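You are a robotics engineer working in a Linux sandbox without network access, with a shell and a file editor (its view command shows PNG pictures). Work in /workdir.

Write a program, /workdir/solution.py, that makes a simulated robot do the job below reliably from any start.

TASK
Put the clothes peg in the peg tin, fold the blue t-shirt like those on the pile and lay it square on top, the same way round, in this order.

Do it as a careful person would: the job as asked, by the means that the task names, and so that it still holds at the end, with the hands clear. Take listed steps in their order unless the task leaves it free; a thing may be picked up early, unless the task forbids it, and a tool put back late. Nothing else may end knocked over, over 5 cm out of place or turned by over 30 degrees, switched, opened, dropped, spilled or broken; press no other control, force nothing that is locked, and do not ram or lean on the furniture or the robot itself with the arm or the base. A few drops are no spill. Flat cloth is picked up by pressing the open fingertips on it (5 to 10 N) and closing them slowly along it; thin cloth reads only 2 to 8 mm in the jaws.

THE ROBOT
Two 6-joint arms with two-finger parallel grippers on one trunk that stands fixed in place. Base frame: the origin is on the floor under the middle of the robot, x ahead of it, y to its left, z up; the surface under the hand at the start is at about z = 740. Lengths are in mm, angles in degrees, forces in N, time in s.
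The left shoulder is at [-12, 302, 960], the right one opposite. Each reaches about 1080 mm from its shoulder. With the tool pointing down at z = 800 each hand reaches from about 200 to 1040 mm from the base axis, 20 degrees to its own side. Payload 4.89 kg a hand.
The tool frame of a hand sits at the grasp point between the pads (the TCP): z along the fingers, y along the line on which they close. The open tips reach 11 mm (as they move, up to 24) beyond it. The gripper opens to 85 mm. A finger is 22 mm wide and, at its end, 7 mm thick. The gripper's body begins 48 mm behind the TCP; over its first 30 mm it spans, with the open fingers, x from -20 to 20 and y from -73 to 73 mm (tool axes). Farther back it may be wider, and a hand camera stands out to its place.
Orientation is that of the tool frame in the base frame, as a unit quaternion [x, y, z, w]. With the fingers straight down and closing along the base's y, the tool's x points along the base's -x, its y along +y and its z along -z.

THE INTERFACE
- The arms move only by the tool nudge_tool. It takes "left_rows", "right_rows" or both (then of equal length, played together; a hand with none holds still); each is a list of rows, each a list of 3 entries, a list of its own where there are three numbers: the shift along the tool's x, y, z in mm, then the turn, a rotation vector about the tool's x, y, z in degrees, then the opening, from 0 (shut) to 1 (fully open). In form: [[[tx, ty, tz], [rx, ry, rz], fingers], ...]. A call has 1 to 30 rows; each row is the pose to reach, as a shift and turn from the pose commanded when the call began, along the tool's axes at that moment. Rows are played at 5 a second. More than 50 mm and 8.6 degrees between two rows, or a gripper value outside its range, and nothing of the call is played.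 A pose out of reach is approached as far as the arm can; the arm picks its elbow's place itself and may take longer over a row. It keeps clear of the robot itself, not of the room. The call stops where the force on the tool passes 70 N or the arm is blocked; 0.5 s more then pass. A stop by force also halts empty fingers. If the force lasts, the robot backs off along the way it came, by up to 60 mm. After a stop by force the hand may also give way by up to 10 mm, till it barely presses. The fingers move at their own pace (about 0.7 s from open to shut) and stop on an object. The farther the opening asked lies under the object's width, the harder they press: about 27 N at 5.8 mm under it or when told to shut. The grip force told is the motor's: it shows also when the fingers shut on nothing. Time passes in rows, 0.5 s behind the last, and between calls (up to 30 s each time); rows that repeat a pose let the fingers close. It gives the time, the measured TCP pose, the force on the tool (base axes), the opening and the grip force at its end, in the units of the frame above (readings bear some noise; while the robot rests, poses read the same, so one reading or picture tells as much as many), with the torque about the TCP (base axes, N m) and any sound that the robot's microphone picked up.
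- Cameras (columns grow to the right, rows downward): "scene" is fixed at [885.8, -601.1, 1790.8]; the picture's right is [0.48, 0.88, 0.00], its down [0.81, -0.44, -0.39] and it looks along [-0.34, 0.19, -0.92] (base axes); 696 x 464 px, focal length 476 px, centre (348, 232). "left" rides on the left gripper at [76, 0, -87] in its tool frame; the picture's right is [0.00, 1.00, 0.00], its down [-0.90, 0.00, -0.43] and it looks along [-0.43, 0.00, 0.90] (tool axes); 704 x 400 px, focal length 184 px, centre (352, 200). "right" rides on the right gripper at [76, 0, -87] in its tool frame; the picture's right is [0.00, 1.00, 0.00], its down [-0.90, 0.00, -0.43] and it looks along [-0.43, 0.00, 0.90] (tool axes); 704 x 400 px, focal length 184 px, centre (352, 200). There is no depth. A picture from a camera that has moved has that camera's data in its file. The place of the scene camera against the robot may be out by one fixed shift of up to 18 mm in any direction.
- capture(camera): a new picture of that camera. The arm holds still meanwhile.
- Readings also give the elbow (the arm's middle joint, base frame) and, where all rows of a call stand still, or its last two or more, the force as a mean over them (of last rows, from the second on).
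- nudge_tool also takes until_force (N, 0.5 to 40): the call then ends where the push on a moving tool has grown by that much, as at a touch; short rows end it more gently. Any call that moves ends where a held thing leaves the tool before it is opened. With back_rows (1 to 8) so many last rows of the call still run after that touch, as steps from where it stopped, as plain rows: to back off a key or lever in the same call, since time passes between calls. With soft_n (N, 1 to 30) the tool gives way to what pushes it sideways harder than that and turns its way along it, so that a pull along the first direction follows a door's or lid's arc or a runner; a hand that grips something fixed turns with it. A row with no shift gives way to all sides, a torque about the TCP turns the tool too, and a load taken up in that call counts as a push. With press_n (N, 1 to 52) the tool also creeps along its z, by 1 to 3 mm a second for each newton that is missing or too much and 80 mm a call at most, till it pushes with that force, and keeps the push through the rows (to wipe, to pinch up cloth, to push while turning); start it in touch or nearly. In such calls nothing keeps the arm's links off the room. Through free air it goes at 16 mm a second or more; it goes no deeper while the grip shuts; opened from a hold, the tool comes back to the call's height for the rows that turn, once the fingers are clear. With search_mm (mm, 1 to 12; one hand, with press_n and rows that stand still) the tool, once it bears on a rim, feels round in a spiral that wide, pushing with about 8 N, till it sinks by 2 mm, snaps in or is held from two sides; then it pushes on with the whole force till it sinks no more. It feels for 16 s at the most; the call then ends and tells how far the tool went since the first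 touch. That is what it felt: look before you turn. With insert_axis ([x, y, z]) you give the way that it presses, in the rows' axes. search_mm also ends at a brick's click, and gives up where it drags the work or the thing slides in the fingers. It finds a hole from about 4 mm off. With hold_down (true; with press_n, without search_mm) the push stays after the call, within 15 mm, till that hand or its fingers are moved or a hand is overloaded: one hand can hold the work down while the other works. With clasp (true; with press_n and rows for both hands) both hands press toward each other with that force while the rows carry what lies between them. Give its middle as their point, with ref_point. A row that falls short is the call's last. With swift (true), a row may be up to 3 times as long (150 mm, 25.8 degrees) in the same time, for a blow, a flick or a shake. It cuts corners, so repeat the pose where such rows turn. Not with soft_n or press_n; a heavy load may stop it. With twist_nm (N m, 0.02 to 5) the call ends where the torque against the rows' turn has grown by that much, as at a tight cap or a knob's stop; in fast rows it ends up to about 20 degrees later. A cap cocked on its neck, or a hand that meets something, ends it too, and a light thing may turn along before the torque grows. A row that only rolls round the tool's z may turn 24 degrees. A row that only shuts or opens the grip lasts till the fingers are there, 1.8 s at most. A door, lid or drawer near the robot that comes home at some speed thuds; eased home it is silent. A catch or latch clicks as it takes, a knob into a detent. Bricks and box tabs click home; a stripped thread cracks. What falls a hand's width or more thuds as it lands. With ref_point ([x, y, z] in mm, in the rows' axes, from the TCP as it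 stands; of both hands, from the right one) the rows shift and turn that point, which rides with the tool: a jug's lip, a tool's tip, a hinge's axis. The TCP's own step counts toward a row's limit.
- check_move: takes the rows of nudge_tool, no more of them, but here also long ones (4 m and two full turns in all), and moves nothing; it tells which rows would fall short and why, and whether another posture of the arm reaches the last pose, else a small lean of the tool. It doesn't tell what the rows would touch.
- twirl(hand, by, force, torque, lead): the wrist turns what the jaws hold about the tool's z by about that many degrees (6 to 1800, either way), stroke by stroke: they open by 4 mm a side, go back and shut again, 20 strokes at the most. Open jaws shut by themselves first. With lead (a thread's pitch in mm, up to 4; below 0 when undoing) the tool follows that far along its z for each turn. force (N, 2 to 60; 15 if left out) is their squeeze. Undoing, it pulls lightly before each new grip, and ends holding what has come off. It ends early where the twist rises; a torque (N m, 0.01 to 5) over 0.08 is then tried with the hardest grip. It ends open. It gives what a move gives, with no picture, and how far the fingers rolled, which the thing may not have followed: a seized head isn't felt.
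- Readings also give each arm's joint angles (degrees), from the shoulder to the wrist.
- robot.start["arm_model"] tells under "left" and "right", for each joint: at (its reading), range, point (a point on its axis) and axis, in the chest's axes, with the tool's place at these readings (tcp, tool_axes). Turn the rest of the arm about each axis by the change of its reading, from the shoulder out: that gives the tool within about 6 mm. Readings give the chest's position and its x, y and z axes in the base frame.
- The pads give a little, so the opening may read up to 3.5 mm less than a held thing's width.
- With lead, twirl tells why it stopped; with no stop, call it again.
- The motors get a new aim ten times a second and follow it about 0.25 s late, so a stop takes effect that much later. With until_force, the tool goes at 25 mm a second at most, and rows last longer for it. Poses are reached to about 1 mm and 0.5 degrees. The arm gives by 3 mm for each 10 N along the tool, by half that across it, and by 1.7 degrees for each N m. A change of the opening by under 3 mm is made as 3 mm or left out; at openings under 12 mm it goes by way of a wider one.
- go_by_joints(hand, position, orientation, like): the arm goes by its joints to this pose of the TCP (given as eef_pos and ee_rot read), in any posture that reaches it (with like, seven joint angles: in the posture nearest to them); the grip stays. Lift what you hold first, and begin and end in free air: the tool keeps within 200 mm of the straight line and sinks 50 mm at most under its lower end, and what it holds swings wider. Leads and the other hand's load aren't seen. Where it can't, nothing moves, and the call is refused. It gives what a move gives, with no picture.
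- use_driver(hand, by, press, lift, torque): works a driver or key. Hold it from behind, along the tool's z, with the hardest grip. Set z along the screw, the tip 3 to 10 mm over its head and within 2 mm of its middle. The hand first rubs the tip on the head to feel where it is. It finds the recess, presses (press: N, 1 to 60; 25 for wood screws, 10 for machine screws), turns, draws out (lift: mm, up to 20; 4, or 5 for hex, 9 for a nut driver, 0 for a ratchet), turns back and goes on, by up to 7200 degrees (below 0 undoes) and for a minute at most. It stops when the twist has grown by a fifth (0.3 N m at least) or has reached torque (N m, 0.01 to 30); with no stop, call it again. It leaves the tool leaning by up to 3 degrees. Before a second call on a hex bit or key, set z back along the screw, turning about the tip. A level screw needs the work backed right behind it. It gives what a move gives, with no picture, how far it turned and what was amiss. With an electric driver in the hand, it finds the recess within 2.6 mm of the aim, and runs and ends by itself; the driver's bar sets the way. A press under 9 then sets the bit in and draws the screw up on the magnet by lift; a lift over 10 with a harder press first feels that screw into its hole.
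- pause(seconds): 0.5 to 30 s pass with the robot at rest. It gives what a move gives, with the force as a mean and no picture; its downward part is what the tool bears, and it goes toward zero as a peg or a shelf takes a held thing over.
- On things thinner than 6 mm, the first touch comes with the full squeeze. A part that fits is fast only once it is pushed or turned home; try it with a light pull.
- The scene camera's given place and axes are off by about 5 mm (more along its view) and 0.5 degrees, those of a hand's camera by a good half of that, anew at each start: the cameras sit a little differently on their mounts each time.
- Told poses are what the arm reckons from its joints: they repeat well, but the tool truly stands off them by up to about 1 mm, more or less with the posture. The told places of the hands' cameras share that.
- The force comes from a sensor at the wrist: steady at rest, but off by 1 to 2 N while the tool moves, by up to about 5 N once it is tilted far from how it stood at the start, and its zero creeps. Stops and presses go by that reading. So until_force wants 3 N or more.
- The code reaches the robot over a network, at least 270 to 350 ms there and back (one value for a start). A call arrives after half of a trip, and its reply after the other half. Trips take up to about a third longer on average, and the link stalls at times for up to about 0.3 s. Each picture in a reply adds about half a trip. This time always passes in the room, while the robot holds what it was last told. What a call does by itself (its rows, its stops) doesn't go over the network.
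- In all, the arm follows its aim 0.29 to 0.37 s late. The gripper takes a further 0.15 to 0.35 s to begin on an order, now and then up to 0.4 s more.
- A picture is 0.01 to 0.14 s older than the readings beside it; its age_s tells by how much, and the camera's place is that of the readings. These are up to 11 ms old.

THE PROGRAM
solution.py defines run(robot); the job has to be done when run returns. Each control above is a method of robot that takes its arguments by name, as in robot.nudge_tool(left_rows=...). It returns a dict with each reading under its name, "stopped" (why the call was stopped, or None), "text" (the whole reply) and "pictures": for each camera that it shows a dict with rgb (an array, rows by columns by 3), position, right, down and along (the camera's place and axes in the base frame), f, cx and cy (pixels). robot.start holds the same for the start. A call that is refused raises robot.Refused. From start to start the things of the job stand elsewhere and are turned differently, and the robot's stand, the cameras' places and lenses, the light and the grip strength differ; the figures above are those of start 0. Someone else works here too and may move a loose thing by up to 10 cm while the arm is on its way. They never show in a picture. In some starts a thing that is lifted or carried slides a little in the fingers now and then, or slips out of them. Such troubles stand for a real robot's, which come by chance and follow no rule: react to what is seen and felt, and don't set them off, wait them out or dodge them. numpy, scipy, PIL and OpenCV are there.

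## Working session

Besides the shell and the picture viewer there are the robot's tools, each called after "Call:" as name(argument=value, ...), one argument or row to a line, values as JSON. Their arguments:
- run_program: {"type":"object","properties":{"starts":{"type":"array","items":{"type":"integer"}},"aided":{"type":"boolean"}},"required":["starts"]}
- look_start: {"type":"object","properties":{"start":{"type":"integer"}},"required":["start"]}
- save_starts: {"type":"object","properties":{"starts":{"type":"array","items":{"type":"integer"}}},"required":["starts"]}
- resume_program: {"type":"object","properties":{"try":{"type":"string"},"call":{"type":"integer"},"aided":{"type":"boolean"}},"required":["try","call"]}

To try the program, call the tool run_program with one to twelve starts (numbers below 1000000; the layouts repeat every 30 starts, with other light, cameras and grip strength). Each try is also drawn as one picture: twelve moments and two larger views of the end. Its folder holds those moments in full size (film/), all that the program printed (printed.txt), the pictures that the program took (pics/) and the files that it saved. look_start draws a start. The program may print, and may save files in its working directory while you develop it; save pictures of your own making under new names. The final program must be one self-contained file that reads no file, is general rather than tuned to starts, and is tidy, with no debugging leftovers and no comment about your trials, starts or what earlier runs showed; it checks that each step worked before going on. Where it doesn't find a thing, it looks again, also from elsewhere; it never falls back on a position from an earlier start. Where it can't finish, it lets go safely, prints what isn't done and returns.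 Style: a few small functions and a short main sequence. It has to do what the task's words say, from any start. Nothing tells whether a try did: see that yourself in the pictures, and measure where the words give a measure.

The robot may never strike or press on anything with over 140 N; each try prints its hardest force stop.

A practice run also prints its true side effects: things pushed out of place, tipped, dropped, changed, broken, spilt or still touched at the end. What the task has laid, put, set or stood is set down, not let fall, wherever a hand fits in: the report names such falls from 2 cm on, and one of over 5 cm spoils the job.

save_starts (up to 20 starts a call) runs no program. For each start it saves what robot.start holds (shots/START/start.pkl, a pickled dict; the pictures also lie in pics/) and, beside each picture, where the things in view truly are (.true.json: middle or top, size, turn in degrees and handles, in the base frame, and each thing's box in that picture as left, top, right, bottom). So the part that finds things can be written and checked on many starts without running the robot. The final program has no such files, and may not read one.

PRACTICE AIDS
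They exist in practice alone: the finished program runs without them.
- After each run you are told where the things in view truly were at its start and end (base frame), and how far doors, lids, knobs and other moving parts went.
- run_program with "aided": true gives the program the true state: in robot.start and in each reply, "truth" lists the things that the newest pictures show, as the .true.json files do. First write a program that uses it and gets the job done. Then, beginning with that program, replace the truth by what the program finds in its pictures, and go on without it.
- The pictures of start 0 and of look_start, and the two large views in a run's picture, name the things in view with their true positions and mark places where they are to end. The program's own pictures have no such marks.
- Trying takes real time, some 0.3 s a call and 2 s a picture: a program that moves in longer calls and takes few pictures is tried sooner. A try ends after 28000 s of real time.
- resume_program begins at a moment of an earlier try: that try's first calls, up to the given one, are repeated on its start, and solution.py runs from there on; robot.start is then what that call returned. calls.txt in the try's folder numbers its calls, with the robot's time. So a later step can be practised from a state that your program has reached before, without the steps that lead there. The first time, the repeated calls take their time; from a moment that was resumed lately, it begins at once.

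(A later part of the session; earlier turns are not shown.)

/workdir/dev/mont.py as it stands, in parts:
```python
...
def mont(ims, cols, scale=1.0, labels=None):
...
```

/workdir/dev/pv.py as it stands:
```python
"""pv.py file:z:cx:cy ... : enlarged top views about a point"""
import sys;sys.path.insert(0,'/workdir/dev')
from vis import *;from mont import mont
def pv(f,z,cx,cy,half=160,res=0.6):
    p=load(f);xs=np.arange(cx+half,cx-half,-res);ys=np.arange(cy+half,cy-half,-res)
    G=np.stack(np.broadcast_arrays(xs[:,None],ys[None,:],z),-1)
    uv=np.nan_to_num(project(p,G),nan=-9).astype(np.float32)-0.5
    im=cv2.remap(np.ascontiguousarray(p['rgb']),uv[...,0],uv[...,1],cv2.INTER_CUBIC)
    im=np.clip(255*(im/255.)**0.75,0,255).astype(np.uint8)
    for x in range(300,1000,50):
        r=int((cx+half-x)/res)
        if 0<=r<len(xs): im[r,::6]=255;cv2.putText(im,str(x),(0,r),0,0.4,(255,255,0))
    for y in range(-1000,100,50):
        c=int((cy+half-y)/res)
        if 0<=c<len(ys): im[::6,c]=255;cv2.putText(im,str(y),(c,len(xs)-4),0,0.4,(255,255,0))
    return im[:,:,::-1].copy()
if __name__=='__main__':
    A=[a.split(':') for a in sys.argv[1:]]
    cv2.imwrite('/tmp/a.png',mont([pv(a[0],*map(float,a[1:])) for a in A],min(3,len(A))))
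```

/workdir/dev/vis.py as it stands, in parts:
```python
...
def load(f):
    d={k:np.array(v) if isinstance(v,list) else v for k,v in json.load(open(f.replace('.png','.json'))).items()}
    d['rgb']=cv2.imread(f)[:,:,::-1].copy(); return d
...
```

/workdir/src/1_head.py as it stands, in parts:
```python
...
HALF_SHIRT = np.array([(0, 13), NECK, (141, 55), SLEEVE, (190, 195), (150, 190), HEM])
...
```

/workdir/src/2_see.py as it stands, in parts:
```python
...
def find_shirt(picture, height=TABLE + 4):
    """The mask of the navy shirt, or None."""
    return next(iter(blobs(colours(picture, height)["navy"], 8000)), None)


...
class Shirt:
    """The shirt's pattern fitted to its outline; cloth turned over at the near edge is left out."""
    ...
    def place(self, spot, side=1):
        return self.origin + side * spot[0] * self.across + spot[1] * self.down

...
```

Call:
run_program(
  starts=[0,1,2,3,4,5,6,7,10,13,14,18],
  aided=true,
)

```text
start 0: the program ran to its end; ended at 299 s after 99 calls; force stops 0; side effects: none; picture: runs/017_start0/film.png
truly, at the start (base frame, mm): clothes peg middle [554.0, -98.0, 748.0], turned -100.0 degrees; peg tin middle [722.0, -810.0, 765.0], turned -93.0 degrees; blue t-shirt middle [557.0, -367.0, 774.0], its own corners (two of the hem, then the upper outer ends) [[565.0, -323.0, 741.0], [585.0, -374.0, 742.0], [568.0, -483.0, 741.0], [500.0, -327.0, 741.0]], the middle of its top edge [557.0, -396.0, 796.0], 18% lying open; folded t-shirt middle [496.0, -799.0, 771.0], turned -95.0 degrees; folded t-shirt middle [498.0, -803.0, 750.0], turned -96.0 degrees; coffee jug middle [827.0, 200.0, 975.0], turned 0.0 degrees
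truly, at the end (base frame, mm): clothes peg middle [720.0, -809.0, 752.0], turned 179.0 degrees; peg tin middle [722.0, -810.0, 765.0], turned -93.0 degrees; blue t-shirt middle [479.0, -804.0, 793.0], its own corners (two of the hem, then the upper outer ends) [[541.0, -783.0, 783.0], [510.0, -896.0, 754.0], [545.0, -806.0, 782.0], [531.0, -856.0, 790.0]], the middle of its top edge [602.0, -817.0, 779.0], 32% lying open; folded t-shirt middle [485.0, -795.0, 771.0], turned -98.0 degrees; folded t-shirt middle [487.0, -802.0, 750.0], turned -98.0 degrees; coffee jug middle [827.0, 200.0, 975.0], turned 0.0 degrees; tablet dish middle [690.0, 395.0, 910.0], turned 180.0 degrees
truly, parts that move: radio tuning knob turns from 0 (shut) to 270 (open) degrees: 0 at the start, 0 to 0 on the way, 0 at the end; radio volume knob turns from 0 (shut) to 270 (open) degrees: 0 at the start, 0 to 0 on the way, 0 at the end
  ret = umr_sum(arr, axis, dtype, out, keepdims, where=where)
Done.

start 1: the program ran to its end; ended at 383 s after 128 calls; force stops 0; side effects: none; picture: runs/017_start1/film.png
truly, at the start (base frame, mm): clothes peg middle [564.0, -149.0, 748.0], turned -67.0 degrees; peg tin middle [724.0, -800.0, 765.0], turned -90.0 degrees; blue t-shirt middle [561.0, -371.0, 772.0], its own corners (two of the hem, then the upper outer ends) [[482.0, -375.0, 741.0], [554.0, -367.0, 741.0], [610.0, -469.0, 741.0], [506.0, -294.0, 741.0]], the middle of its top edge [645.0, -394.0, 745.0], 20% lying open; folded t-shirt middle [484.0, -789.0, 771.0], turned -89.0 degrees; folded t-shirt middle [487.0, -787.0, 750.0], turned -90.0 degrees; coffee jug middle [827.0, 200.0, 975.0], turned 0.0 degrees
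truly, at the end (base frame, mm): clothes peg middle [727.0, -797.0, 752.0], turned 179.0 degrees; peg tin middle [724.0, -800.0, 765.0], turned -90.0 degrees; blue t-shirt middle [474.0, -797.0, 793.0], its own corners (two of the hem, then the upper outer ends) [[543.0, -745.0, 789.0], [557.0, -881.0, 778.0], [561.0, -792.0, 783.0], [512.0, -816.0, 786.0]], the middle of its top edge [593.0, -799.0, 783.0], 30% lying open; folded t-shirt middle [481.0, -785.0, 771.0], turned -92.0 degrees; folded t-shirt middle [482.0, -787.0, 750.0], turned -92.0 degrees; coffee jug middle [827.0, 200.0, 975.0], turned 0.0 degrees; tablet dish middle [690.0, 395.0, 910.0], turned 180.0 degrees
truly, parts that move: radio tuning knob turns from 0 (shut) to 270 (open) degrees: 0 at the start, 0 to 0 on the way, 0 at the end; radio volume knob turns from 0 (shut) to 270 (open) degrees: 0 at the start, 0 to 0 on the way, 0 at the end
  ret = umr_sum(arr, axis, dtype, out, keepdims, where=where)
Setback: the peg was missed
Done.

start 2: the program ran to its end; ended at 313 s after 100 calls; force stops 0; side effects: none; picture: runs/017_start2/film.png
truly, at the start (base frame, mm): clothes peg middle [525.0, -93.0, 748.0], turned -115.0 degrees; peg tin middle [723.0, -745.0, 765.0], turned -80.0 degrees; blue t-shirt middle [555.0, -389.0, 772.0], its own corners (two of the hem, then the upper outer ends) [[634.0, -385.0, 741.0], [562.0, -393.0, 741.0], [506.0, -291.0, 741.0], [610.0, -466.0, 741.0]], the middle of its top edge [471.0, -366.0, 745.0], 21% lying open; folded t-shirt middle [502.0, -779.0, 771.0], turned -86.0 degrees; folded t-shirt middle [507.0, -776.0, 750.0], turned -87.0 degrees
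truly, at the end (base frame, mm): clothes peg middle [725.0, -746.0, 752.0], turned -180.0 degrees; peg tin middle [723.0, -745.0, 765.0], turned -80.0 degrees; blue t-shirt middle [560.0, -207.0, 746.0], its own corners (two of the hem, then the upper outer ends) [[436.0, -421.0, 750.0], [707.0, -413.0, 749.0], [748.0, -149.0, 746.0], [398.0, -145.0, 753.0]], the middle of its top edge [572.0, -32.0, 742.0], 84% lying open; folded t-shirt middle [502.0, -779.0, 771.0], turned -86.0 degrees; folded t-shirt middle [507.0, -776.0, 750.0], turned -87.0 degrees
truly, parts that move: radio tuning knob turns from 0 (shut) to 270 (open) degrees: 0 at the start, 0 to 0 on the way, 0 at the end; radio volume knob turns from 0 (shut) to 270 (open) degrees: 0 at the start, 0 to 0 on the way, 0 at the end
  ret = umr_sum(arr, axis, dtype, out, keepdims, where=where)
Setback: the shirt's outline is not where it should be
Setback: the cloth is out of reach
Setback: the cloth is out of reach
Not done: the t-shirt does not lie folded on the pile.

start 3: the program ran to its end; ended at 383 s after 117 calls; force stops 0; side effects: none; picture: runs/017_start3/film.png
truly, at the start (base frame, mm): clothes peg middle [548.0, -90.0, 748.0], turned -67.0 degrees; peg tin middle [718.0, -754.0, 765.0], turned -99.0 degrees; blue t-shirt middle [555.0, -389.0, 772.0], its own corners (two of the hem, then the upper outer ends) [[634.0, -385.0, 741.0], [562.0, -393.0, 741.0], [506.0, -291.0, 741.0], [610.0, -466.0, 741.0]], the middle of its top edge [471.0, -366.0, 745.0], 21% lying open; folded t-shirt middle [497.0, -839.0, 771.0], turned -86.0 degrees; coffee jug middle [827.0, 200.0, 975.0], turned 0.0 degrees; folded t-shirt middle [501.0, -835.0, 750.0], turned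 -87.0 degrees
truly, at the end (base frame, mm): clothes peg middle [719.0, -752.0, 752.0], turned 1.0 degrees; peg tin middle [718.0, -754.0, 765.0], turned -99.0 degrees; blue t-shirt middle [502.0, -843.0, 794.0], its own corners (two of the hem, then the upper outer ends) [[562.0, -778.0, 783.0], [548.0, -934.0, 786.0], [575.0, -839.0, 782.0], [572.0, -862.0, 798.0]], the middle of its top edge [615.0, -848.0, 767.0], 30% lying open; folded t-shirt middle [495.0, -834.0, 771.0], turned -86.0 degrees; folded t-shirt middle [502.0, -829.0, 750.0], turned -86.0 degrees; coffee jug middle [827.0, 200.0, 975.0], turned 0.0 degrees; tablet dish middle [690.0, 395.0, 910.0], turned 180.0 degrees
truly, parts that move: radio tuning knob turns from 0 (shut) to 270 (open) degrees: 0 at the start, 0 to 0 on the way, 0 at the end; radio volume knob turns from 0 (shut) to 270 (open) degrees: 0 at the start, 0 to 0 on the way, 0 at the end
  ret = umr_sum(arr, axis, dtype, out, keepdims, where=where)
Done.

start 4: the program ran to its end; ended at 314 s after 101 calls; force stops 0; side effects: none; picture: runs/017_start4/film.png
truly, at the start (base frame, mm): clothes peg middle [518.0, -81.0, 748.0], turned -108.0 degrees; peg tin middle [722.0, -768.0, 765.0], turned -82.0 degrees; blue t-shirt middle [559.0, -393.0, 774.0], its own corners (two of the hem, then the upper outer ends) [[551.0, -437.0, 741.0], [531.0, -386.0, 742.0], [548.0, -277.0, 741.0], [616.0, -433.0, 741.0]], the middle of its top edge [559.0, -364.0, 796.0], 18% lying open; coffee jug middle [827.0, 200.0, 975.0], turned 0.0 degrees; radio tuning knob middle [949.0, 141.0, 956.0], turned to 0.0 degrees (shut 0.0, open 270.0); folded t-shirt middle [496.0, -786.0, 771.0], turned -92.0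 degrees; folded t-shirt middle [498.0, -787.0, 750.0], turned -93.0 degrees; radio volume knob middle [949.0, 188.0, 956.0], turned to 0.0 degrees (shut 0.0, open 270.0); tablet dish middle [690.0, 395.0, 910.0], turned 180.0 degrees
truly, at the end (base frame, mm): clothes peg middle [719.0, -771.0, 752.0], turned -180.0 degrees; peg tin middle [722.0, -768.0, 765.0], turned -82.0 degrees; blue t-shirt middle [483.0, -801.0, 795.0], its own corners (two of the hem, then the upper outer ends) [[546.0, -766.0, 787.0], [524.0, -872.0, 786.0], [526.0, -794.0, 785.0], [551.0, -866.0, 798.0]], the middle of its top edge [605.0, -826.0, 777.0], 28% lying open; folded t-shirt middle [490.0, -784.0, 771.0], turned -94.0 degrees; folded t-shirt middle [492.0, -789.0, 750.0], turned -94.0 degrees; coffee jug middle [827.0, 200.0, 975.0], turned 0.0 degrees; tablet dish middle [690.0, 395.0, 910.0], turned 180.0 degrees
truly, parts that move: radio tuning knob turns from 0 (shut) to 270 (open) degrees: 0 at the start, 0 to 0 on the way, 0 at the end; radio volume knob turns from 0 (shut) to 270 (open) degrees: 0 at the start, 0 to 0 on the way, 0 at the end
  ret = umr_sum(arr, axis, dtype, out, keepdims, where=where)
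Done.

start 5: the program ran to its end; ended at 478 s after 150 calls; force stops 0; side effects: none; picture: runs/017_start5/film.png
truly, at the start (base frame, mm): clothes peg middle [552.0, -140.0, 748.0], turned -81.0 degrees; peg tin middle [721.0, -800.0, 765.0], turned -85.0 degrees; blue t-shirt middle [561.0, -371.0, 772.0], its own corners (two of the hem, then the upper outer ends) [[482.0, -375.0, 741.0], [554.0, -367.0, 741.0], [610.0, -469.0, 741.0], [506.0, -294.0, 741.0]], the middle of its top edge [645.0, -394.0, 745.0], 20% lying open; folded t-shirt middle [498.0, -812.0, 771.0], turned -93.0 degrees; folded t-shirt middle [500.0, -815.0, 750.0], turned -94.0 degrees; coffee jug middle [827.0, 200.0, 975.0], turned 0.0 degrees
truly, at the end (base frame, mm): clothes peg middle [723.0, -804.0, 752.0], turned 0.0 degrees; peg tin middle [721.0, -802.0, 765.0], turned -85.0 degrees; blue t-shirt middle [481.0, -814.0, 797.0], its own corners (two of the hem, then the upper outer ends) [[532.0, -804.0, 783.0], [528.0, -887.0, 783.0], [556.0, -814.0, 785.0], [545.0, -866.0, 797.0]], the middle of its top edge [603.0, -827.0, 778.0], 28% lying open; folded t-shirt middle [484.0, -808.0, 771.0], turned -96.0 degrees; folded t-shirt middle [485.0, -816.0, 750.0], turned -97.0 degrees; coffee jug middle [827.0, 200.0, 975.0], turned 0.0 degrees; tablet dish middle [690.0, 395.0, 910.0], turned 180.0 degrees
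truly, parts that move: radio tuning knob turns from 0 (shut) to 270 (open) degrees: 0 at the start, 0 to 0 on the way, 0 at the end; radio volume knob turns from 0 (shut) to 270 (open) degrees: 0 at the start, 0 to 0 on the way, 0 at the end
  ret = umr_sum(arr, axis, dtype, out, keepdims, where=where)
Setback: the shirt's outline is not where it should be
Setback: the shirt's outline is not where it should be
Done.

start 6: the program ran to its end; ended at 338 s after 115 calls; force stops 0; side effects: none; picture: runs/017_start6/film.png
truly, at the start (base frame, mm): clothes peg middle [517.0, -83.0, 748.0], turned -63.0 degrees; peg tin middle [718.0, -786.0, 765.0], turned -98.0 degrees; blue t-shirt middle [557.0, -367.0, 774.0], its own corners (two of the hem, then the upper outer ends) [[565.0, -323.0, 741.0], [585.0, -374.0, 742.0], [568.0, -483.0, 741.0], [500.0, -327.0, 741.0]], the middle of its top edge [557.0, -396.0, 796.0], 18% lying open; coffee jug middle [827.0, 200.0, 975.0], turned 0.0 degrees; folded t-shirt middle [502.0, -806.0, 771.0], turned -95.0 degrees; folded t-shirt middle [504.0, -810.0, 750.0], turned -96.0 degrees
truly, at the end (base frame, mm): clothes peg middle [720.0, -782.0, 752.0], turned 2.0 degrees; peg tin middle [718.0, -785.0, 765.0], turned -98.0 degrees; blue t-shirt middle [489.0, -799.0, 794.0], its own corners (two of the hem, then the upper outer ends) [[542.0, -777.0, 788.0], [538.0, -888.0, 786.0], [561.0, -784.0, 783.0], [554.0, -840.0, 789.0]], the middle of its top edge [604.0, -827.0, 767.0], 31% lying open; folded t-shirt middle [486.0, -798.0, 771.0], turned -99.0 degrees; folded t-shirt middle [488.0, -805.0, 750.0], turned -99.0 degrees; coffee jug middle [827.0, 200.0, 975.0], turned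 0.0 degrees; tablet dish middle [690.0, 395.0, 910.0], turned 180.0 degrees
truly, parts that move: radio tuning knob turns from 0 (shut) to 270 (open) degrees: 0 at the start, 0 to 0 on the way, 0 at the end; radio volume knob turns from 0 (shut) to 270 (open) degrees: 0 at the start, 0 to 0 on the way, 0 at the end; right buffet top drawer slides from 0 (shut) to 290 (open) mm: 0 at the start, 0 to 0 on the way, 0 at the end
  ret = umr_sum(arr, axis, dtype, out, keepdims, where=where)
Setback: stopped in row 27 (right hand): the held thing left the tool; the commanded pose is now the measured one
Done.

start 7: the program ran to its end; ended at 336 s after 107 calls; force stops 0; side effects: none; picture: runs/017_start7/film.png
truly, at the start (base frame, mm): clothes peg middle [528.0, -119.0, 748.0], turned -97.0 degrees; peg tin middle [718.0, -787.0, 765.0], turned -105.0 degrees; blue t-shirt middle [561.0, -371.0, 772.0], its own corners (two of the hem, then the upper outer ends) [[482.0, -375.0, 741.0], [554.0, -367.0, 741.0], [610.0, -469.0, 741.0], [506.0, -294.0, 741.0]], the middle of its top edge [645.0, -394.0, 745.0], 20% lying open; folded t-shirt middle [498.0, -811.0, 771.0], turned -88.0 degrees; folded t-shirt middle [502.0, -810.0, 750.0], turned -89.0 degrees; coffee jug middle [827.0, 200.0, 975.0], turned 0.0 degrees; tablet dish middle [690.0, 395.0, 910.0], turned 180.0 degrees
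truly, at the end (base frame, mm): clothes peg middle [719.0, -784.0, 752.0], turned 178.0 degrees; peg tin middle [718.0, -787.0, 765.0], turned -105.0 degrees; blue t-shirt middle [551.0, -255.0, 746.0], its own corners (two of the hem, then the upper outer ends) [[460.0, -92.0, 747.0], [664.0, -54.0, 742.0], [783.0, -281.0, 755.0], [358.0, -379.0, 749.0]], the middle of its top edge [590.0, -426.0, 742.0], 83% lying open; coffee jug middle [827.0, 200.0, 975.0], turned 0.0 degrees
truly, parts that move: radio tuning knob turns from 0 (shut) to 270 (open) degrees: 0 at the start, 0 to 0 on the way, 0 at the end; radio volume knob turns from 0 (shut) to 270 (open) degrees: 0 at the start, 0 to 0 on the way, 0 at the end
  ret = umr_sum(arr, axis, dtype, out, keepdims, where=where)
Setback: the shirt's outline is not where it should be
Not done: the t-shirt does not lie folded on the pile.

start 10: the program ran to its end; ended at 334 s after 123 calls; force stops 0; side effects: none; picture: runs/017_start10/film.png
truly, at the start (base frame, mm): clothes peg middle [549.0, -59.0, 748.0], turned -88.0 degrees; peg tin middle [713.0, -731.0, 765.0], turned -85.0 degrees; blue t-shirt middle [555.0, -389.0, 772.0], its own corners (two of the hem, then the upper outer ends) [[634.0, -385.0, 741.0], [562.0, -393.0, 741.0], [506.0, -291.0, 741.0], [610.0, -466.0, 741.0]], the middle of its top edge [471.0, -366.0, 745.0], 21% lying open; coffee jug middle [827.0, 200.0, 975.0], turned 0.0 degrees
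truly, at the end (base frame, mm): clothes peg middle [713.0, -731.0, 752.0], turned 0.0 degrees; peg tin middle [713.0, -731.0, 765.0], turned -85.0 degrees; blue t-shirt middle [494.0, -792.0, 794.0], its own corners (two of the hem, then the upper outer ends) [[561.0, -716.0, 792.0], [570.0, -856.0, 783.0], [565.0, -744.0, 796.0], [555.0, -821.0, 783.0]], the middle of its top edge [613.0, -796.0, 775.0], 29% lying open; folded t-shirt middle [494.0, -796.0, 771.0], turned -89.0 degrees; folded t-shirt middle [498.0, -795.0, 750.0], turned -90.0 degrees; coffee jug middle [827.0, 200.0, 975.0], turned 0.0 degrees; tablet dish middle [690.0, 395.0, 910.0], turned 180.0 degrees
truly, parts that move: radio tuning knob turns from 0 (shut) to 270 (open) degrees: 0 at the start, 0 to 0 on the way, 0 at the end; radio volume knob turns from 0 (shut) to 270 (open) degrees: 0 at the start, 0 to 0 on the way, 0 at the end
  ret = umr_sum(arr, axis, dtype, out, keepdims, where=where)
Setback: stopped in row 21 (right hand): the held thing left the tool; the commanded pose is now the measured one
Setback: the peg was missed
Done.

start 13: the program ran to its end; ended at 399 s after 127 calls; force stops 0; side effects: none; picture: runs/017_start13/film.png
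truly, at the start (base frame, mm): clothes peg middle [526.0, -74.0, 748.0], turned -64.0 degrees; peg tin middle [718.0, -758.0, 765.0], turned -97.0 degrees; blue t-shirt middle [557.0, -367.0, 774.0], its own corners (two of the hem, then the upper outer ends) [[565.0, -323.0, 741.0], [585.0, -374.0, 742.0], [567.0, -483.0, 741.0], [500.0, -327.0, 741.0]], the middle of its top edge [557.0, -397.0, 796.0], 18% lying open; coffee jug middle [827.0, 200.0, 975.0], turned 0.0 degrees; folded t-shirt middle [509.0, -836.0, 771.0], turned -89.0 degrees; folded t-shirt middle [512.0, -835.0, 750.0], turned -90.0 degrees; radio tuning knob middle [949.0, 141.0, 956.0], turned to 0.0 degrees (shut 0.0, open 270.0); radio volume knob middle [949.0, 188.0, 956.0], turned to 0.0 degrees (shut 0.0, open 270.0); tablet dish middle [690.0, 395.0, 910.0], turned 180.0 degrees
truly, at the end (base frame, mm): clothes peg middle [721.0, -756.0, 752.0], turned 1.0 degrees; peg tin middle [718.0, -758.0, 765.0], turned -97.0 degrees; blue t-shirt middle [531.0, -843.0, 792.0], its own corners (two of the hem, then the upper outer ends) [[535.0, -754.0, 788.0], [565.0, -923.0, 782.0], [635.0, -888.0, 772.0], [598.0, -846.0, 783.0]], the middle of its top edge [647.0, -802.0, 742.0], 33% lying open; folded t-shirt middle [513.0, -837.0, 771.0], turned -77.0 degrees; folded t-shirt middle [519.0, -818.0, 750.0], turned -70.0 degrees; coffee jug middle [827.0, 200.0, 975.0], turned 0.0 degrees; tablet dish middle [690.0, 395.0, 910.0], turned 180.0 degrees
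truly, parts that move: radio tuning knob turns from 0 (shut) to 270 (open) degrees: 0 at the start, 0 to 0 on the way, 0 at the end; radio volume knob turns from 0 (shut) to 270 (open) degrees: 0 at the start, 0 to 0 on the way, 0 at the end
  ret = umr_sum(arr, axis, dtype, out, keepdims, where=where)
Setback: the shirt's outline is not where it should be
Setback: the shirt's outline is not where it should be
Done.

start 14: the program ran to its end; ended at 252 s after 85 calls; force stops 0; side effects: none; picture: runs/017_start14/film.png
truly, at the start (base frame, mm): clothes peg middle [551.0, -54.0, 748.0], turned -80.0 degrees; peg tin middle [712.0, -771.0, 765.0], turned -96.0 degrees; blue t-shirt middle [559.0, -393.0, 774.0], its own corners (two of the hem, then the upper outer ends) [[551.0, -437.0, 741.0], [531.0, -386.0, 742.0], [548.0, -277.0, 741.0], [616.0, -433.0, 741.0]], the middle of its top edge [559.0, -364.0, 796.0], 18% lying open; coffee jug middle [827.0, 200.0, 975.0], turned 0.0 degrees; folded t-shirt middle [488.0, -800.0, 771.0], turned -93.0 degrees; folded t-shirt middle [490.0, -802.0, 750.0], turned -94.0 degrees
truly, at the end (base frame, mm): clothes peg middle [714.0, -769.0, 752.0], turned -2.0 degrees; peg tin middle [712.0, -771.0, 765.0], turned -96.0 degrees; blue t-shirt middle [542.0, -244.0, 745.0], its own corners (two of the hem, then the upper outer ends) [[706.0, -30.0, 747.0], [779.0, -305.0, 747.0], [534.0, -489.0, 741.0], [374.0, -60.0, 765.0]], the middle of its top edge [392.0, -310.0, 742.0], 90% lying open
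truly, parts that move: radio tuning knob turns from 0 (shut) to 270 (open) degrees: 0 at the start, 0 to 0 on the way, 0 at the end; radio volume knob turns from 0 (shut) to 270 (open) degrees: 0 at the start, 0 to 0 on the way, 0 at the end
  ret = umr_sum(arr, axis, dtype, out, keepdims, where=where)
Setback: the cloth is out of reach
Setback: the cloth is out of reach
Setback: the cloth is out of reach
Setback: the cloth is out of reach
Not done: the t-shirt does not lie folded on the pile.

start 18: the program ran to its end; ended at 441 s after 138 calls; force stops 0; side effects: none; picture: runs/017_start18/film.png
truly, at the start (base frame, mm): clothes peg middle [522.0, -123.0, 748.0], turned -88.0 degrees; peg tin middle [721.0, -736.0, 765.0], turned -85.0 degrees; blue t-shirt middle [558.0, -393.0, 774.0], its own corners (two of the hem, then the upper outer ends) [[551.0, -437.0, 741.0], [531.0, -386.0, 742.0], [548.0, -278.0, 741.0], [616.0, -433.0, 741.0]], the middle of its top edge [559.0, -364.0, 796.0], 18% lying open; folded t-shirt middle [502.0, -777.0, 771.0], turned -92.0 degrees; folded t-shirt middle [504.0, -778.0, 750.0], turned -93.0 degrees; coffee jug middle [827.0, 200.0, 975.0], turned 0.0 degrees
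truly, at the end (base frame, mm): clothes peg middle [722.0, -734.0, 752.0], turned -1.0 degrees; peg tin middle [721.0, -736.0, 765.0], turned -85.0 degrees; blue t-shirt middle [492.0, -771.0, 793.0], its own corners (two of the hem, then the upper outer ends) [[552.0, -686.0, 761.0], [541.0, -828.0, 783.0], [564.0, -745.0, 790.0], [569.0, -784.0, 783.0]], the middle of its top edge [610.0, -785.0, 766.0], 32% lying open; folded t-shirt middle [483.0, -772.0, 771.0], turned -97.0 degrees; folded t-shirt middle [486.0, -779.0, 750.0], turned -98.0 degrees; coffee jug middle [827.0, 200.0, 975.0], turned 0.0 degrees; tablet dish middle [690.0, 395.0, 910.0], turned 180.0 degrees
truly, parts that move: radio tuning knob turns from 0 (shut) to 270 (open) degrees: 0 at the start, 0 to 0 on the way, 0 at the end; radio volume knob turns from 0 (shut) to 270 (open) degrees: 0 at the start, 0 to 0 on the way, 0 at the end
  ret = umr_sum(arr, axis, dtype, out, keepdims, where=where)
Done.
```

```bash
cd /workdir; cat > dev/fin.py <<'E'
"""fin.py run [k]: enlarged top view of the k-th last right-camera picture of each start"""
import sys,glob;sys.path.insert(0,'/workdir/dev')
from pv import *
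k=int(sys.argv[2]) if len(sys.argv)>2 else 1
ims=[];names=[]
for d in sorted(glob.glob(f'/workdir/runs/{sys.argv[1]}_start*'),key=lambda d:int(d.split('start')[1])):
    f=sorted(glob.glob(d+'/pics/*_right.png'))[-k];p=load(f)
    if p['position'][2]>1280: ims.append(pv(f,745,560,-250,300,1.5))
    else: ims.append(pv(f,798,*p['position'][:2],160,0.8))
    names.append(d.split('start')[1]+' '+f[-13:-10])
cv2.imwrite('/tmp/a.png',mont(ims,4,1,names))
E
python dev/fin.py 017; for d in runs/017_start*; do echo $d; grep -E '^R|PRINT' $d/log.txt | cut -c1-130; done
```

```text
runs/017_start0
R state 0.72 0.19 False False 75.0
R state 0.9 0.58 False False 129.0
R state 0.91 0.95 True False 99.0
R first side 85.0 206.0 424.0 0.95 0.76
R strip 431.0 [174.0, 172.0, 168.0, 166.0, 166.0, 162.0, 162.0, 160.0] 91.0
R packet 230.0 [176.0, 178.0, 178.0, 176.0, 178.0, 182.0, 182.0] 91.0
R packet 237.0 [176.0, 177.0, 183.0, 177.0, 180.0, 182.0, 179.0] 85.0
R laid 237.0 [198.0, 192.0, 194.0, 196.0, 194.0, 190.0, 184.0] -0.41 -10.0 0.87
R laid 239.0 [195.0, 194.0, 194.0, 192.0, 194.0, 190.0, 183.0, 175.0] -5.0 -6.0 -2.0
PRINT Done.
runs/017_start1
PRINT Setback: the peg was missed
R state 0.66 0.2 False False -90.0
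R state 0.87 0.35 False False 165.0
R state 0.91 0.67 False False -12.0
R state 0.91 0.98 False False -90.0
R state 0.95 0.97 True 0.0 -87.0
R first side 90.0 235.0 427.0 0.97 0.79
R strip 430.0 [186.0, 178.0, 170.0, 168.0, 170.0, 166.0, 166.0, 162.0] -91.0
R packet 216.0 [184.0, 183.0, 180.0, 180.0, 178.0, 181.0, 177.0] -84.0
R laid 237.0 [200.0, 202.0, 198.0, 192.0, 186.0, 176.0, 172.0] -7.0 -14.0 -5.0
R laid 235.0 [199.0, 203.0, 197.0, 191.0, 183.0, 177.0, 169.0] -4.0 -10.0 -7.0
PRINT Done.
runs/017_start10
PRINT Setback: stopped in row 21 (right hand): the held thing left the tool; the commanded pose is now the measured one
PRINT Setback: the peg was missed
R state 0.61 0.19 False False -102.0
R state 0.96 0.76 False False -3.0
R state 0.9 0.99 True False -93.0
R first side 79.0 232.0 422.0 0.95 0.77
R strip 433.0 [170.0, 168.0, 162.0, 160.0, 160.0, 160.0, 160.0, 160.0] -88.0
R packet 222.0 [170.0, 170.0, 168.0, 168.0, 170.0, 170.0, 168.0] -90.0
R laid 241.0 [197.0, 193.0, 193.0, 187.0, 179.0, 171.0, 167.0, 158.0] -0.44 6.0 -5.0
R laid 240.0 [196.0, 193.0, 190.0, 184.0, 176.0, 168.0, 166.0, 155.0] 2.0 4.0 -8.0
PRINT Done.
runs/017_start13
R state 0.72 0.19 False False 75.0
R state 0.81 0.53 False False -15.0
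R state 0.86 0.86 True False 111.0
R state 0.85 0.83 False 0.0 93.0
PRINT Setback: the shirt's outline is not where it should be
R state 0.85 0.83 False 0.0 93.0
PRINT Setback: the shirt's outline is not where it should be
R state 0.85 0.83 False 0.0 93.0
R state 0.89 0.84 True 0.0 111.0
R first side 90.0 236.0 415.0 0.97 0.75
R strip 424.0 [184.0, 186.0, 182.0, 176.0, 170.0, 168.0, 168.0, 178.0] 91.0
R packet 234.0 [186.0, 190.0, 190.0, 192.0, 192.0, 190.0, 184.0] 92.0
R packet 242.0 [188.0, 190.0, 192.0, 192.0, 194.0, 192.0, 194.0, 170.0] 91.0
R laid 233.0 [223.0, 221.0, 211.0, 205.0, 194.0, 182.0, 172.0] 6.0 -0.2 -0.16
R laid 240.0 [222.0, 218.0, 218.0, 208.0, 199.0, 185.0, 175.0, 157.0] 22.0 -3.0 5.0
PRINT Done.
runs/017_start14
R state 0.58 0.19 False False -87.0
R state 0.84 0.55 False False 123.0
R state 0.9 0.94 False False 93.0
R state 0.83 0.87 True 0.0 96.0
R state 0.82 0.86 False 0.0 0.0
R state 0.95 0.96 False 0.0 18.0
PRINT Setback: the cloth is out of reach
R state 0.95 0.96 False 0.0 18.0
PRINT Setback: the cloth is out of reach
R state 0.95 0.96 False 0.0 18.0
PRINT Setback: the cloth is out of reach
R state 0.95 0.96 False 0.0 18.0
PRINT Setback: the cloth is out of reach
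PRINT Not done: the t-shirt does not lie folded on the pile.
runs/017_start18
R state 0.56 0.19 False False -87.0
R state 0.9 0.64 False False -9.0
R state 0.91 0.93 False False -87.0
R state 0.84 0.77 False 0.0 6.0
R state 0.93 0.75 False 0.0 15.0
R state 0.86 0.88 True 0.0 -84.0
R state 0.9 0.95 False 0.0 -93.0
R state 0.93 0.94 True 0.0 -90.0
R first side 88.0 218.0 430.0 0.97 0.76
R strip 428.0 [174.0, 166.0, 162.0, 160.0, 160.0, 162.0, 162.0, 158.0] -91.0
R packet 216.0 [173.0, 173.0, 173.0, 173.0, 173.0, 171.0, 173.0] -96.0
R laid 232.0 [202.0, 214.0, 216.0, 210.0, 194.0, 190.0, 168.0] 5.0 5.0 0.23
R laid 237.0 [197.0, 205.0, 209.0, 209.0, 195.0, 183.0, 171.0] -4.0 3.0 -4.0
PRINT Done.
runs/017_start2
R state 0.68 0.2 False False -102.0
R state 0.95 0.58 False False 132.0
R state 0.82 0.79 True False 168.0
PRINT Setback: the shirt's outline is not where it should be
R state 0.82 0.79 True 1.0 168.0
R state 0.95 0.68 True False -141.0
PRINT Setback: the cloth is out of reach
R state 0.95 0.67 True False -138.0
PRINT Setback: the cloth is out of reach
R state 0.95 0.67 True 1.0 -138.0
R state 0.93 0.65 True False -144.0
R state 0.82 0.84 False False -87.0
PRINT Not done: the t-shirt does not lie folded on the pile.
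runs/017_start3
R state 0.69 0.21 False False -99.0
R state 0.94 0.56 False False 132.0
R state 0.84 0.82 False False 12.0
R state 0.93 0.79 False 0.0 3.0
R state 0.94 0.87 True 0.0 105.0
R first side 93.0 234.0 414.0 0.95 0.77
R strip 428.0 [172.0, 172.0, 170.0, 170.0, 170.0, 174.0, 172.0, 170.0] 91.0
R packet 229.0 [173.0, 175.0, 177.0, 177.0, 177.0, 177.0, 177.0] 94.0
R packet 238.0 [176.0, 178.0, 182.0, 180.0, 178.0, 174.0, 168.0] 90.0
R laid 226.0 [192.0, 190.0, 196.0, 190.0, 178.0, 176.0, 164.0] 2.0 -5.0 -3.0
R laid 224.0 [188.0, 186.0, 194.0, 186.0, 176.0, 172.0, 164.0] 7.0 -2.0 -3.0
PRINT Done.
runs/017_start4
R state 0.61 0.18 False False 159.0
R state 0.95 0.66 False False 129.0
R state 0.92 0.99 True False 93.0
R first side 86.0 224.0 429.0 0.95 0.78
R strip 436.0 [168.0, 166.0, 164.0, 160.0, 160.0, 158.0, 164.0, 160.0] 91.0
R packet 231.0 [167.0, 168.0, 166.0, 164.0, 162.0, 164.0, 162.0] 93.0
R packet 239.0 [172.0, 168.0, 176.0, 176.0, 172.0, 174.0, 162.0, 154.0] 88.0
R laid 244.0 [178.0, 180.0, 188.0, 184.0, 176.0, 172.0, 166.0, 164.0] -3.0 -15.0 -4.0
R laid 251.0 [178.0, 180.0, 192.0, 184.0, 174.0, 170.0, 26.0, 160.0] -0.47 -17.0 -3.0
PRINT Done.
runs/017_start5
R state 0.6 0.17 False False 147.0
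R state 0.93 0.72 True False 138.0
R state 0.83 0.88 False False 90.0
R state 0.37 0.42 False 0.0 -39.0
PRINT Setback: the shirt's outline is not where it should be
R state 0.37 0.42 False 0.0 -39.0
PRINT Setback: the shirt's outline is not where it should be
R state 0.37 0.42 False 1.0 -39.0
R state 0.92 0.66 True False 138.0
R state 0.87 0.92 False False 93.0
R state 0.89 0.94 True 0.0 93.0
R first side 88.0 218.0 420.0 0.96 0.75
R strip 427.0 [166.0, 170.0, 162.0, 162.0, 162.0, 164.0, 168.0, 162.0] 90.0
R packet 218.0 [168.0, 174.0, 172.0, 168.0, 168.0, 168.0, 166.0] 89.0
R packet 229.0 [170.0, 176.0, 178.0, 174.0, 174.0, 174.0, 174.0] 89.0
R laid 235.0 [196.0, 190.0, 186.0, 178.0, 170.0, 158.0, 37.0] -0.08 -15.0 8.0
R laid 237.0 [193.0, 191.0, 187.0, 179.0, 171.0, 159.0, 32.0] -3.0 -11.0 6.0
PRINT Done.
runs/017_start6
PRINT Setback: stopped in row 27 (right hand): the held thing left the tool; the commanded pose is now the measured one
R state 0.71 0.18 False False 75.0
R state 0.79 0.52 False False -21.0
R state 0.91 0.92 True False 117.0
R first side 94.0 216.0 425.0 0.95 0.78
R strip 430.0 [188.0, 180.0, 172.0, 168.0, 168.0, 168.0, 168.0, 164.0] 90.0
R packet 221.0 [187.0, 185.0, 182.0, 177.0, 175.0, 175.0, 173.0] 96.0
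R packet 229.0 [188.0, 186.0, 186.0, 186.0, 182.0, 180.0, 176.0] 91.0
R laid 225.0 [197.0, 197.0, 191.0, 185.0, 181.0, 177.0, 171.0] -0.16 -4.0 -3.0
R laid 223.0 [182.0, 195.0, 188.0, 184.0, 178.0, 174.0, 170.0] -12.0 3.0 -6.0
PRINT Done.
runs/017_start7
R state 0.66 0.2 False False -90.0
R state 0.96 0.69 False False 141.0
R state 0.83 0.87 False False 12.0
R state 0.85 0.76 False 0.0 12.0
R state 0.88 0.74 False 0.0 141.0
PRINT Setback: the shirt's outline is not where it should be
R state 0.88 0.74 False 1.0 141.0
R state 0.91 0.52 True False 120.0
R state 0.86 0.9 False False 96.0
R state 0.84 0.89 True 0.0 105.0
PRINT Not done: the t-shirt does not lie folded on the pile.
```

View /tmp/a.png

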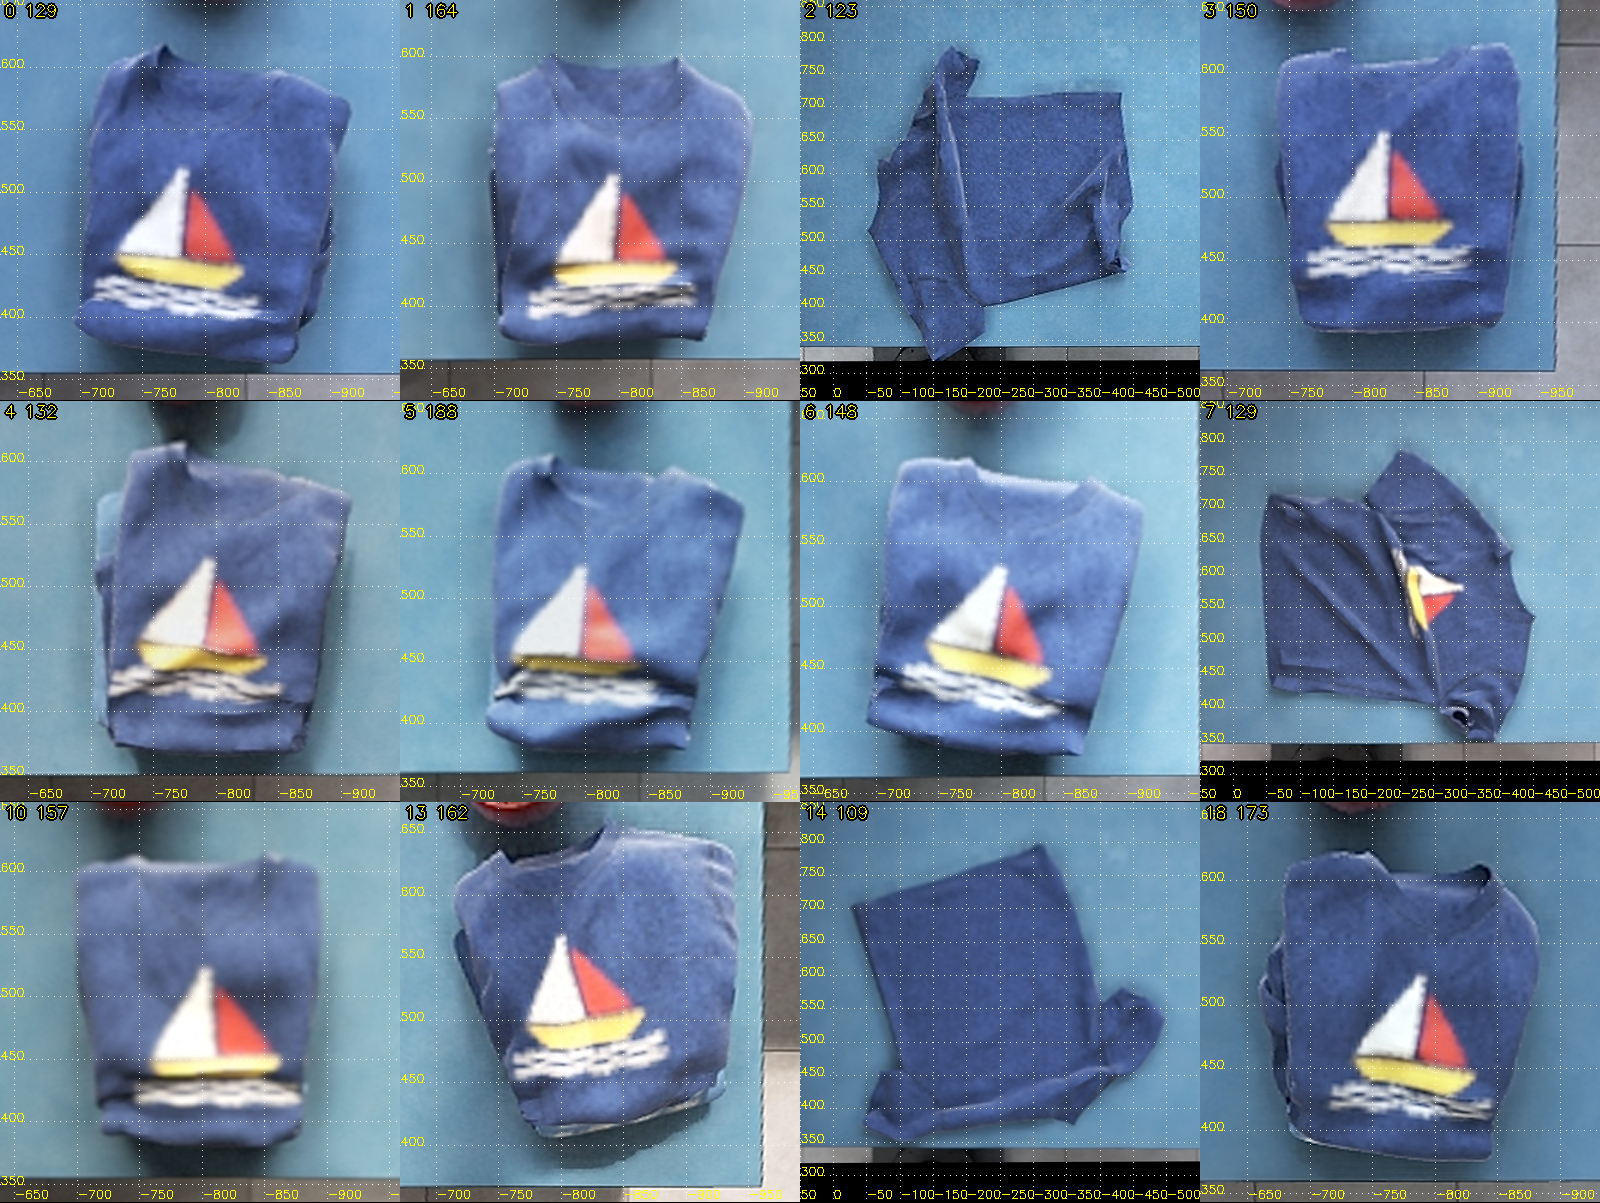

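```bash
cd /workdir && cat > dev/seq.py <<'E'
"""seq.py run starts [from [to]]: overview pictures in order, with the fitted pattern"""
import sys,glob,os;sys.path.insert(0,'/workdir/dev')
from pv import *
exec(''.join(open(f).read() for f in sorted(glob.glob('/workdir/src/[1-2]_*.py'))))
def overviews(d):
    out=[];last=None
    for f in sorted(glob.glob(d+'/pics/*_right.png'))[1:]:
        p=load(f)
        if p['position'][2]<1280: continue
        m=find_shirt(p)
        if m is None: continue
        if last is not None and (m^last).sum()<0.03*m.sum(): continue
        last=m;out.append((f,p,m))
    return out
def draw(f,p,m,res=2.0,half=310,fit=True):
    cx,cy=590,-250;im=pv(f,744,cx,cy,half,res)
    px=lambda q:(int((cy+half-q[1])/res),int((cx+half-q[0])/res))
    if fit:
        s=Shirt(m);P=[s.place(q,1) for q in HALF_SHIRT]+[s.place(q,-1) for q in HALF_SHIRT[::-1]]
        cv2.polylines(im,[np.int32([px(q) for q in P])],True,(0,255,0),1)
        cv2.putText(im,f'{s.match:.2f} {s.openness:.2f}',(150,14),0,0.5,(255,255,255))
    return im
if __name__=='__main__':
    ims=[];names=[];a=int(sys.argv[3]) if len(sys.argv)>3 else 1;b=int(sys.argv[4]) if len(sys.argv)>4 else None
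    for s in sys.argv[2].split(','):
        for f,p,m in overviews(f'/workdir/runs/{sys.argv[1]}_start{s}')[a:b]:
            ims.append(draw(f,p,m));names.append(s+' '+f[-13:-10])
    cv2.imwrite('/tmp/a.png',mont(ims,6,1,names))
E
python dev/seq.py 017 2,7,14,18 1 9 2>/dev/null
```

```text
(no output)
```

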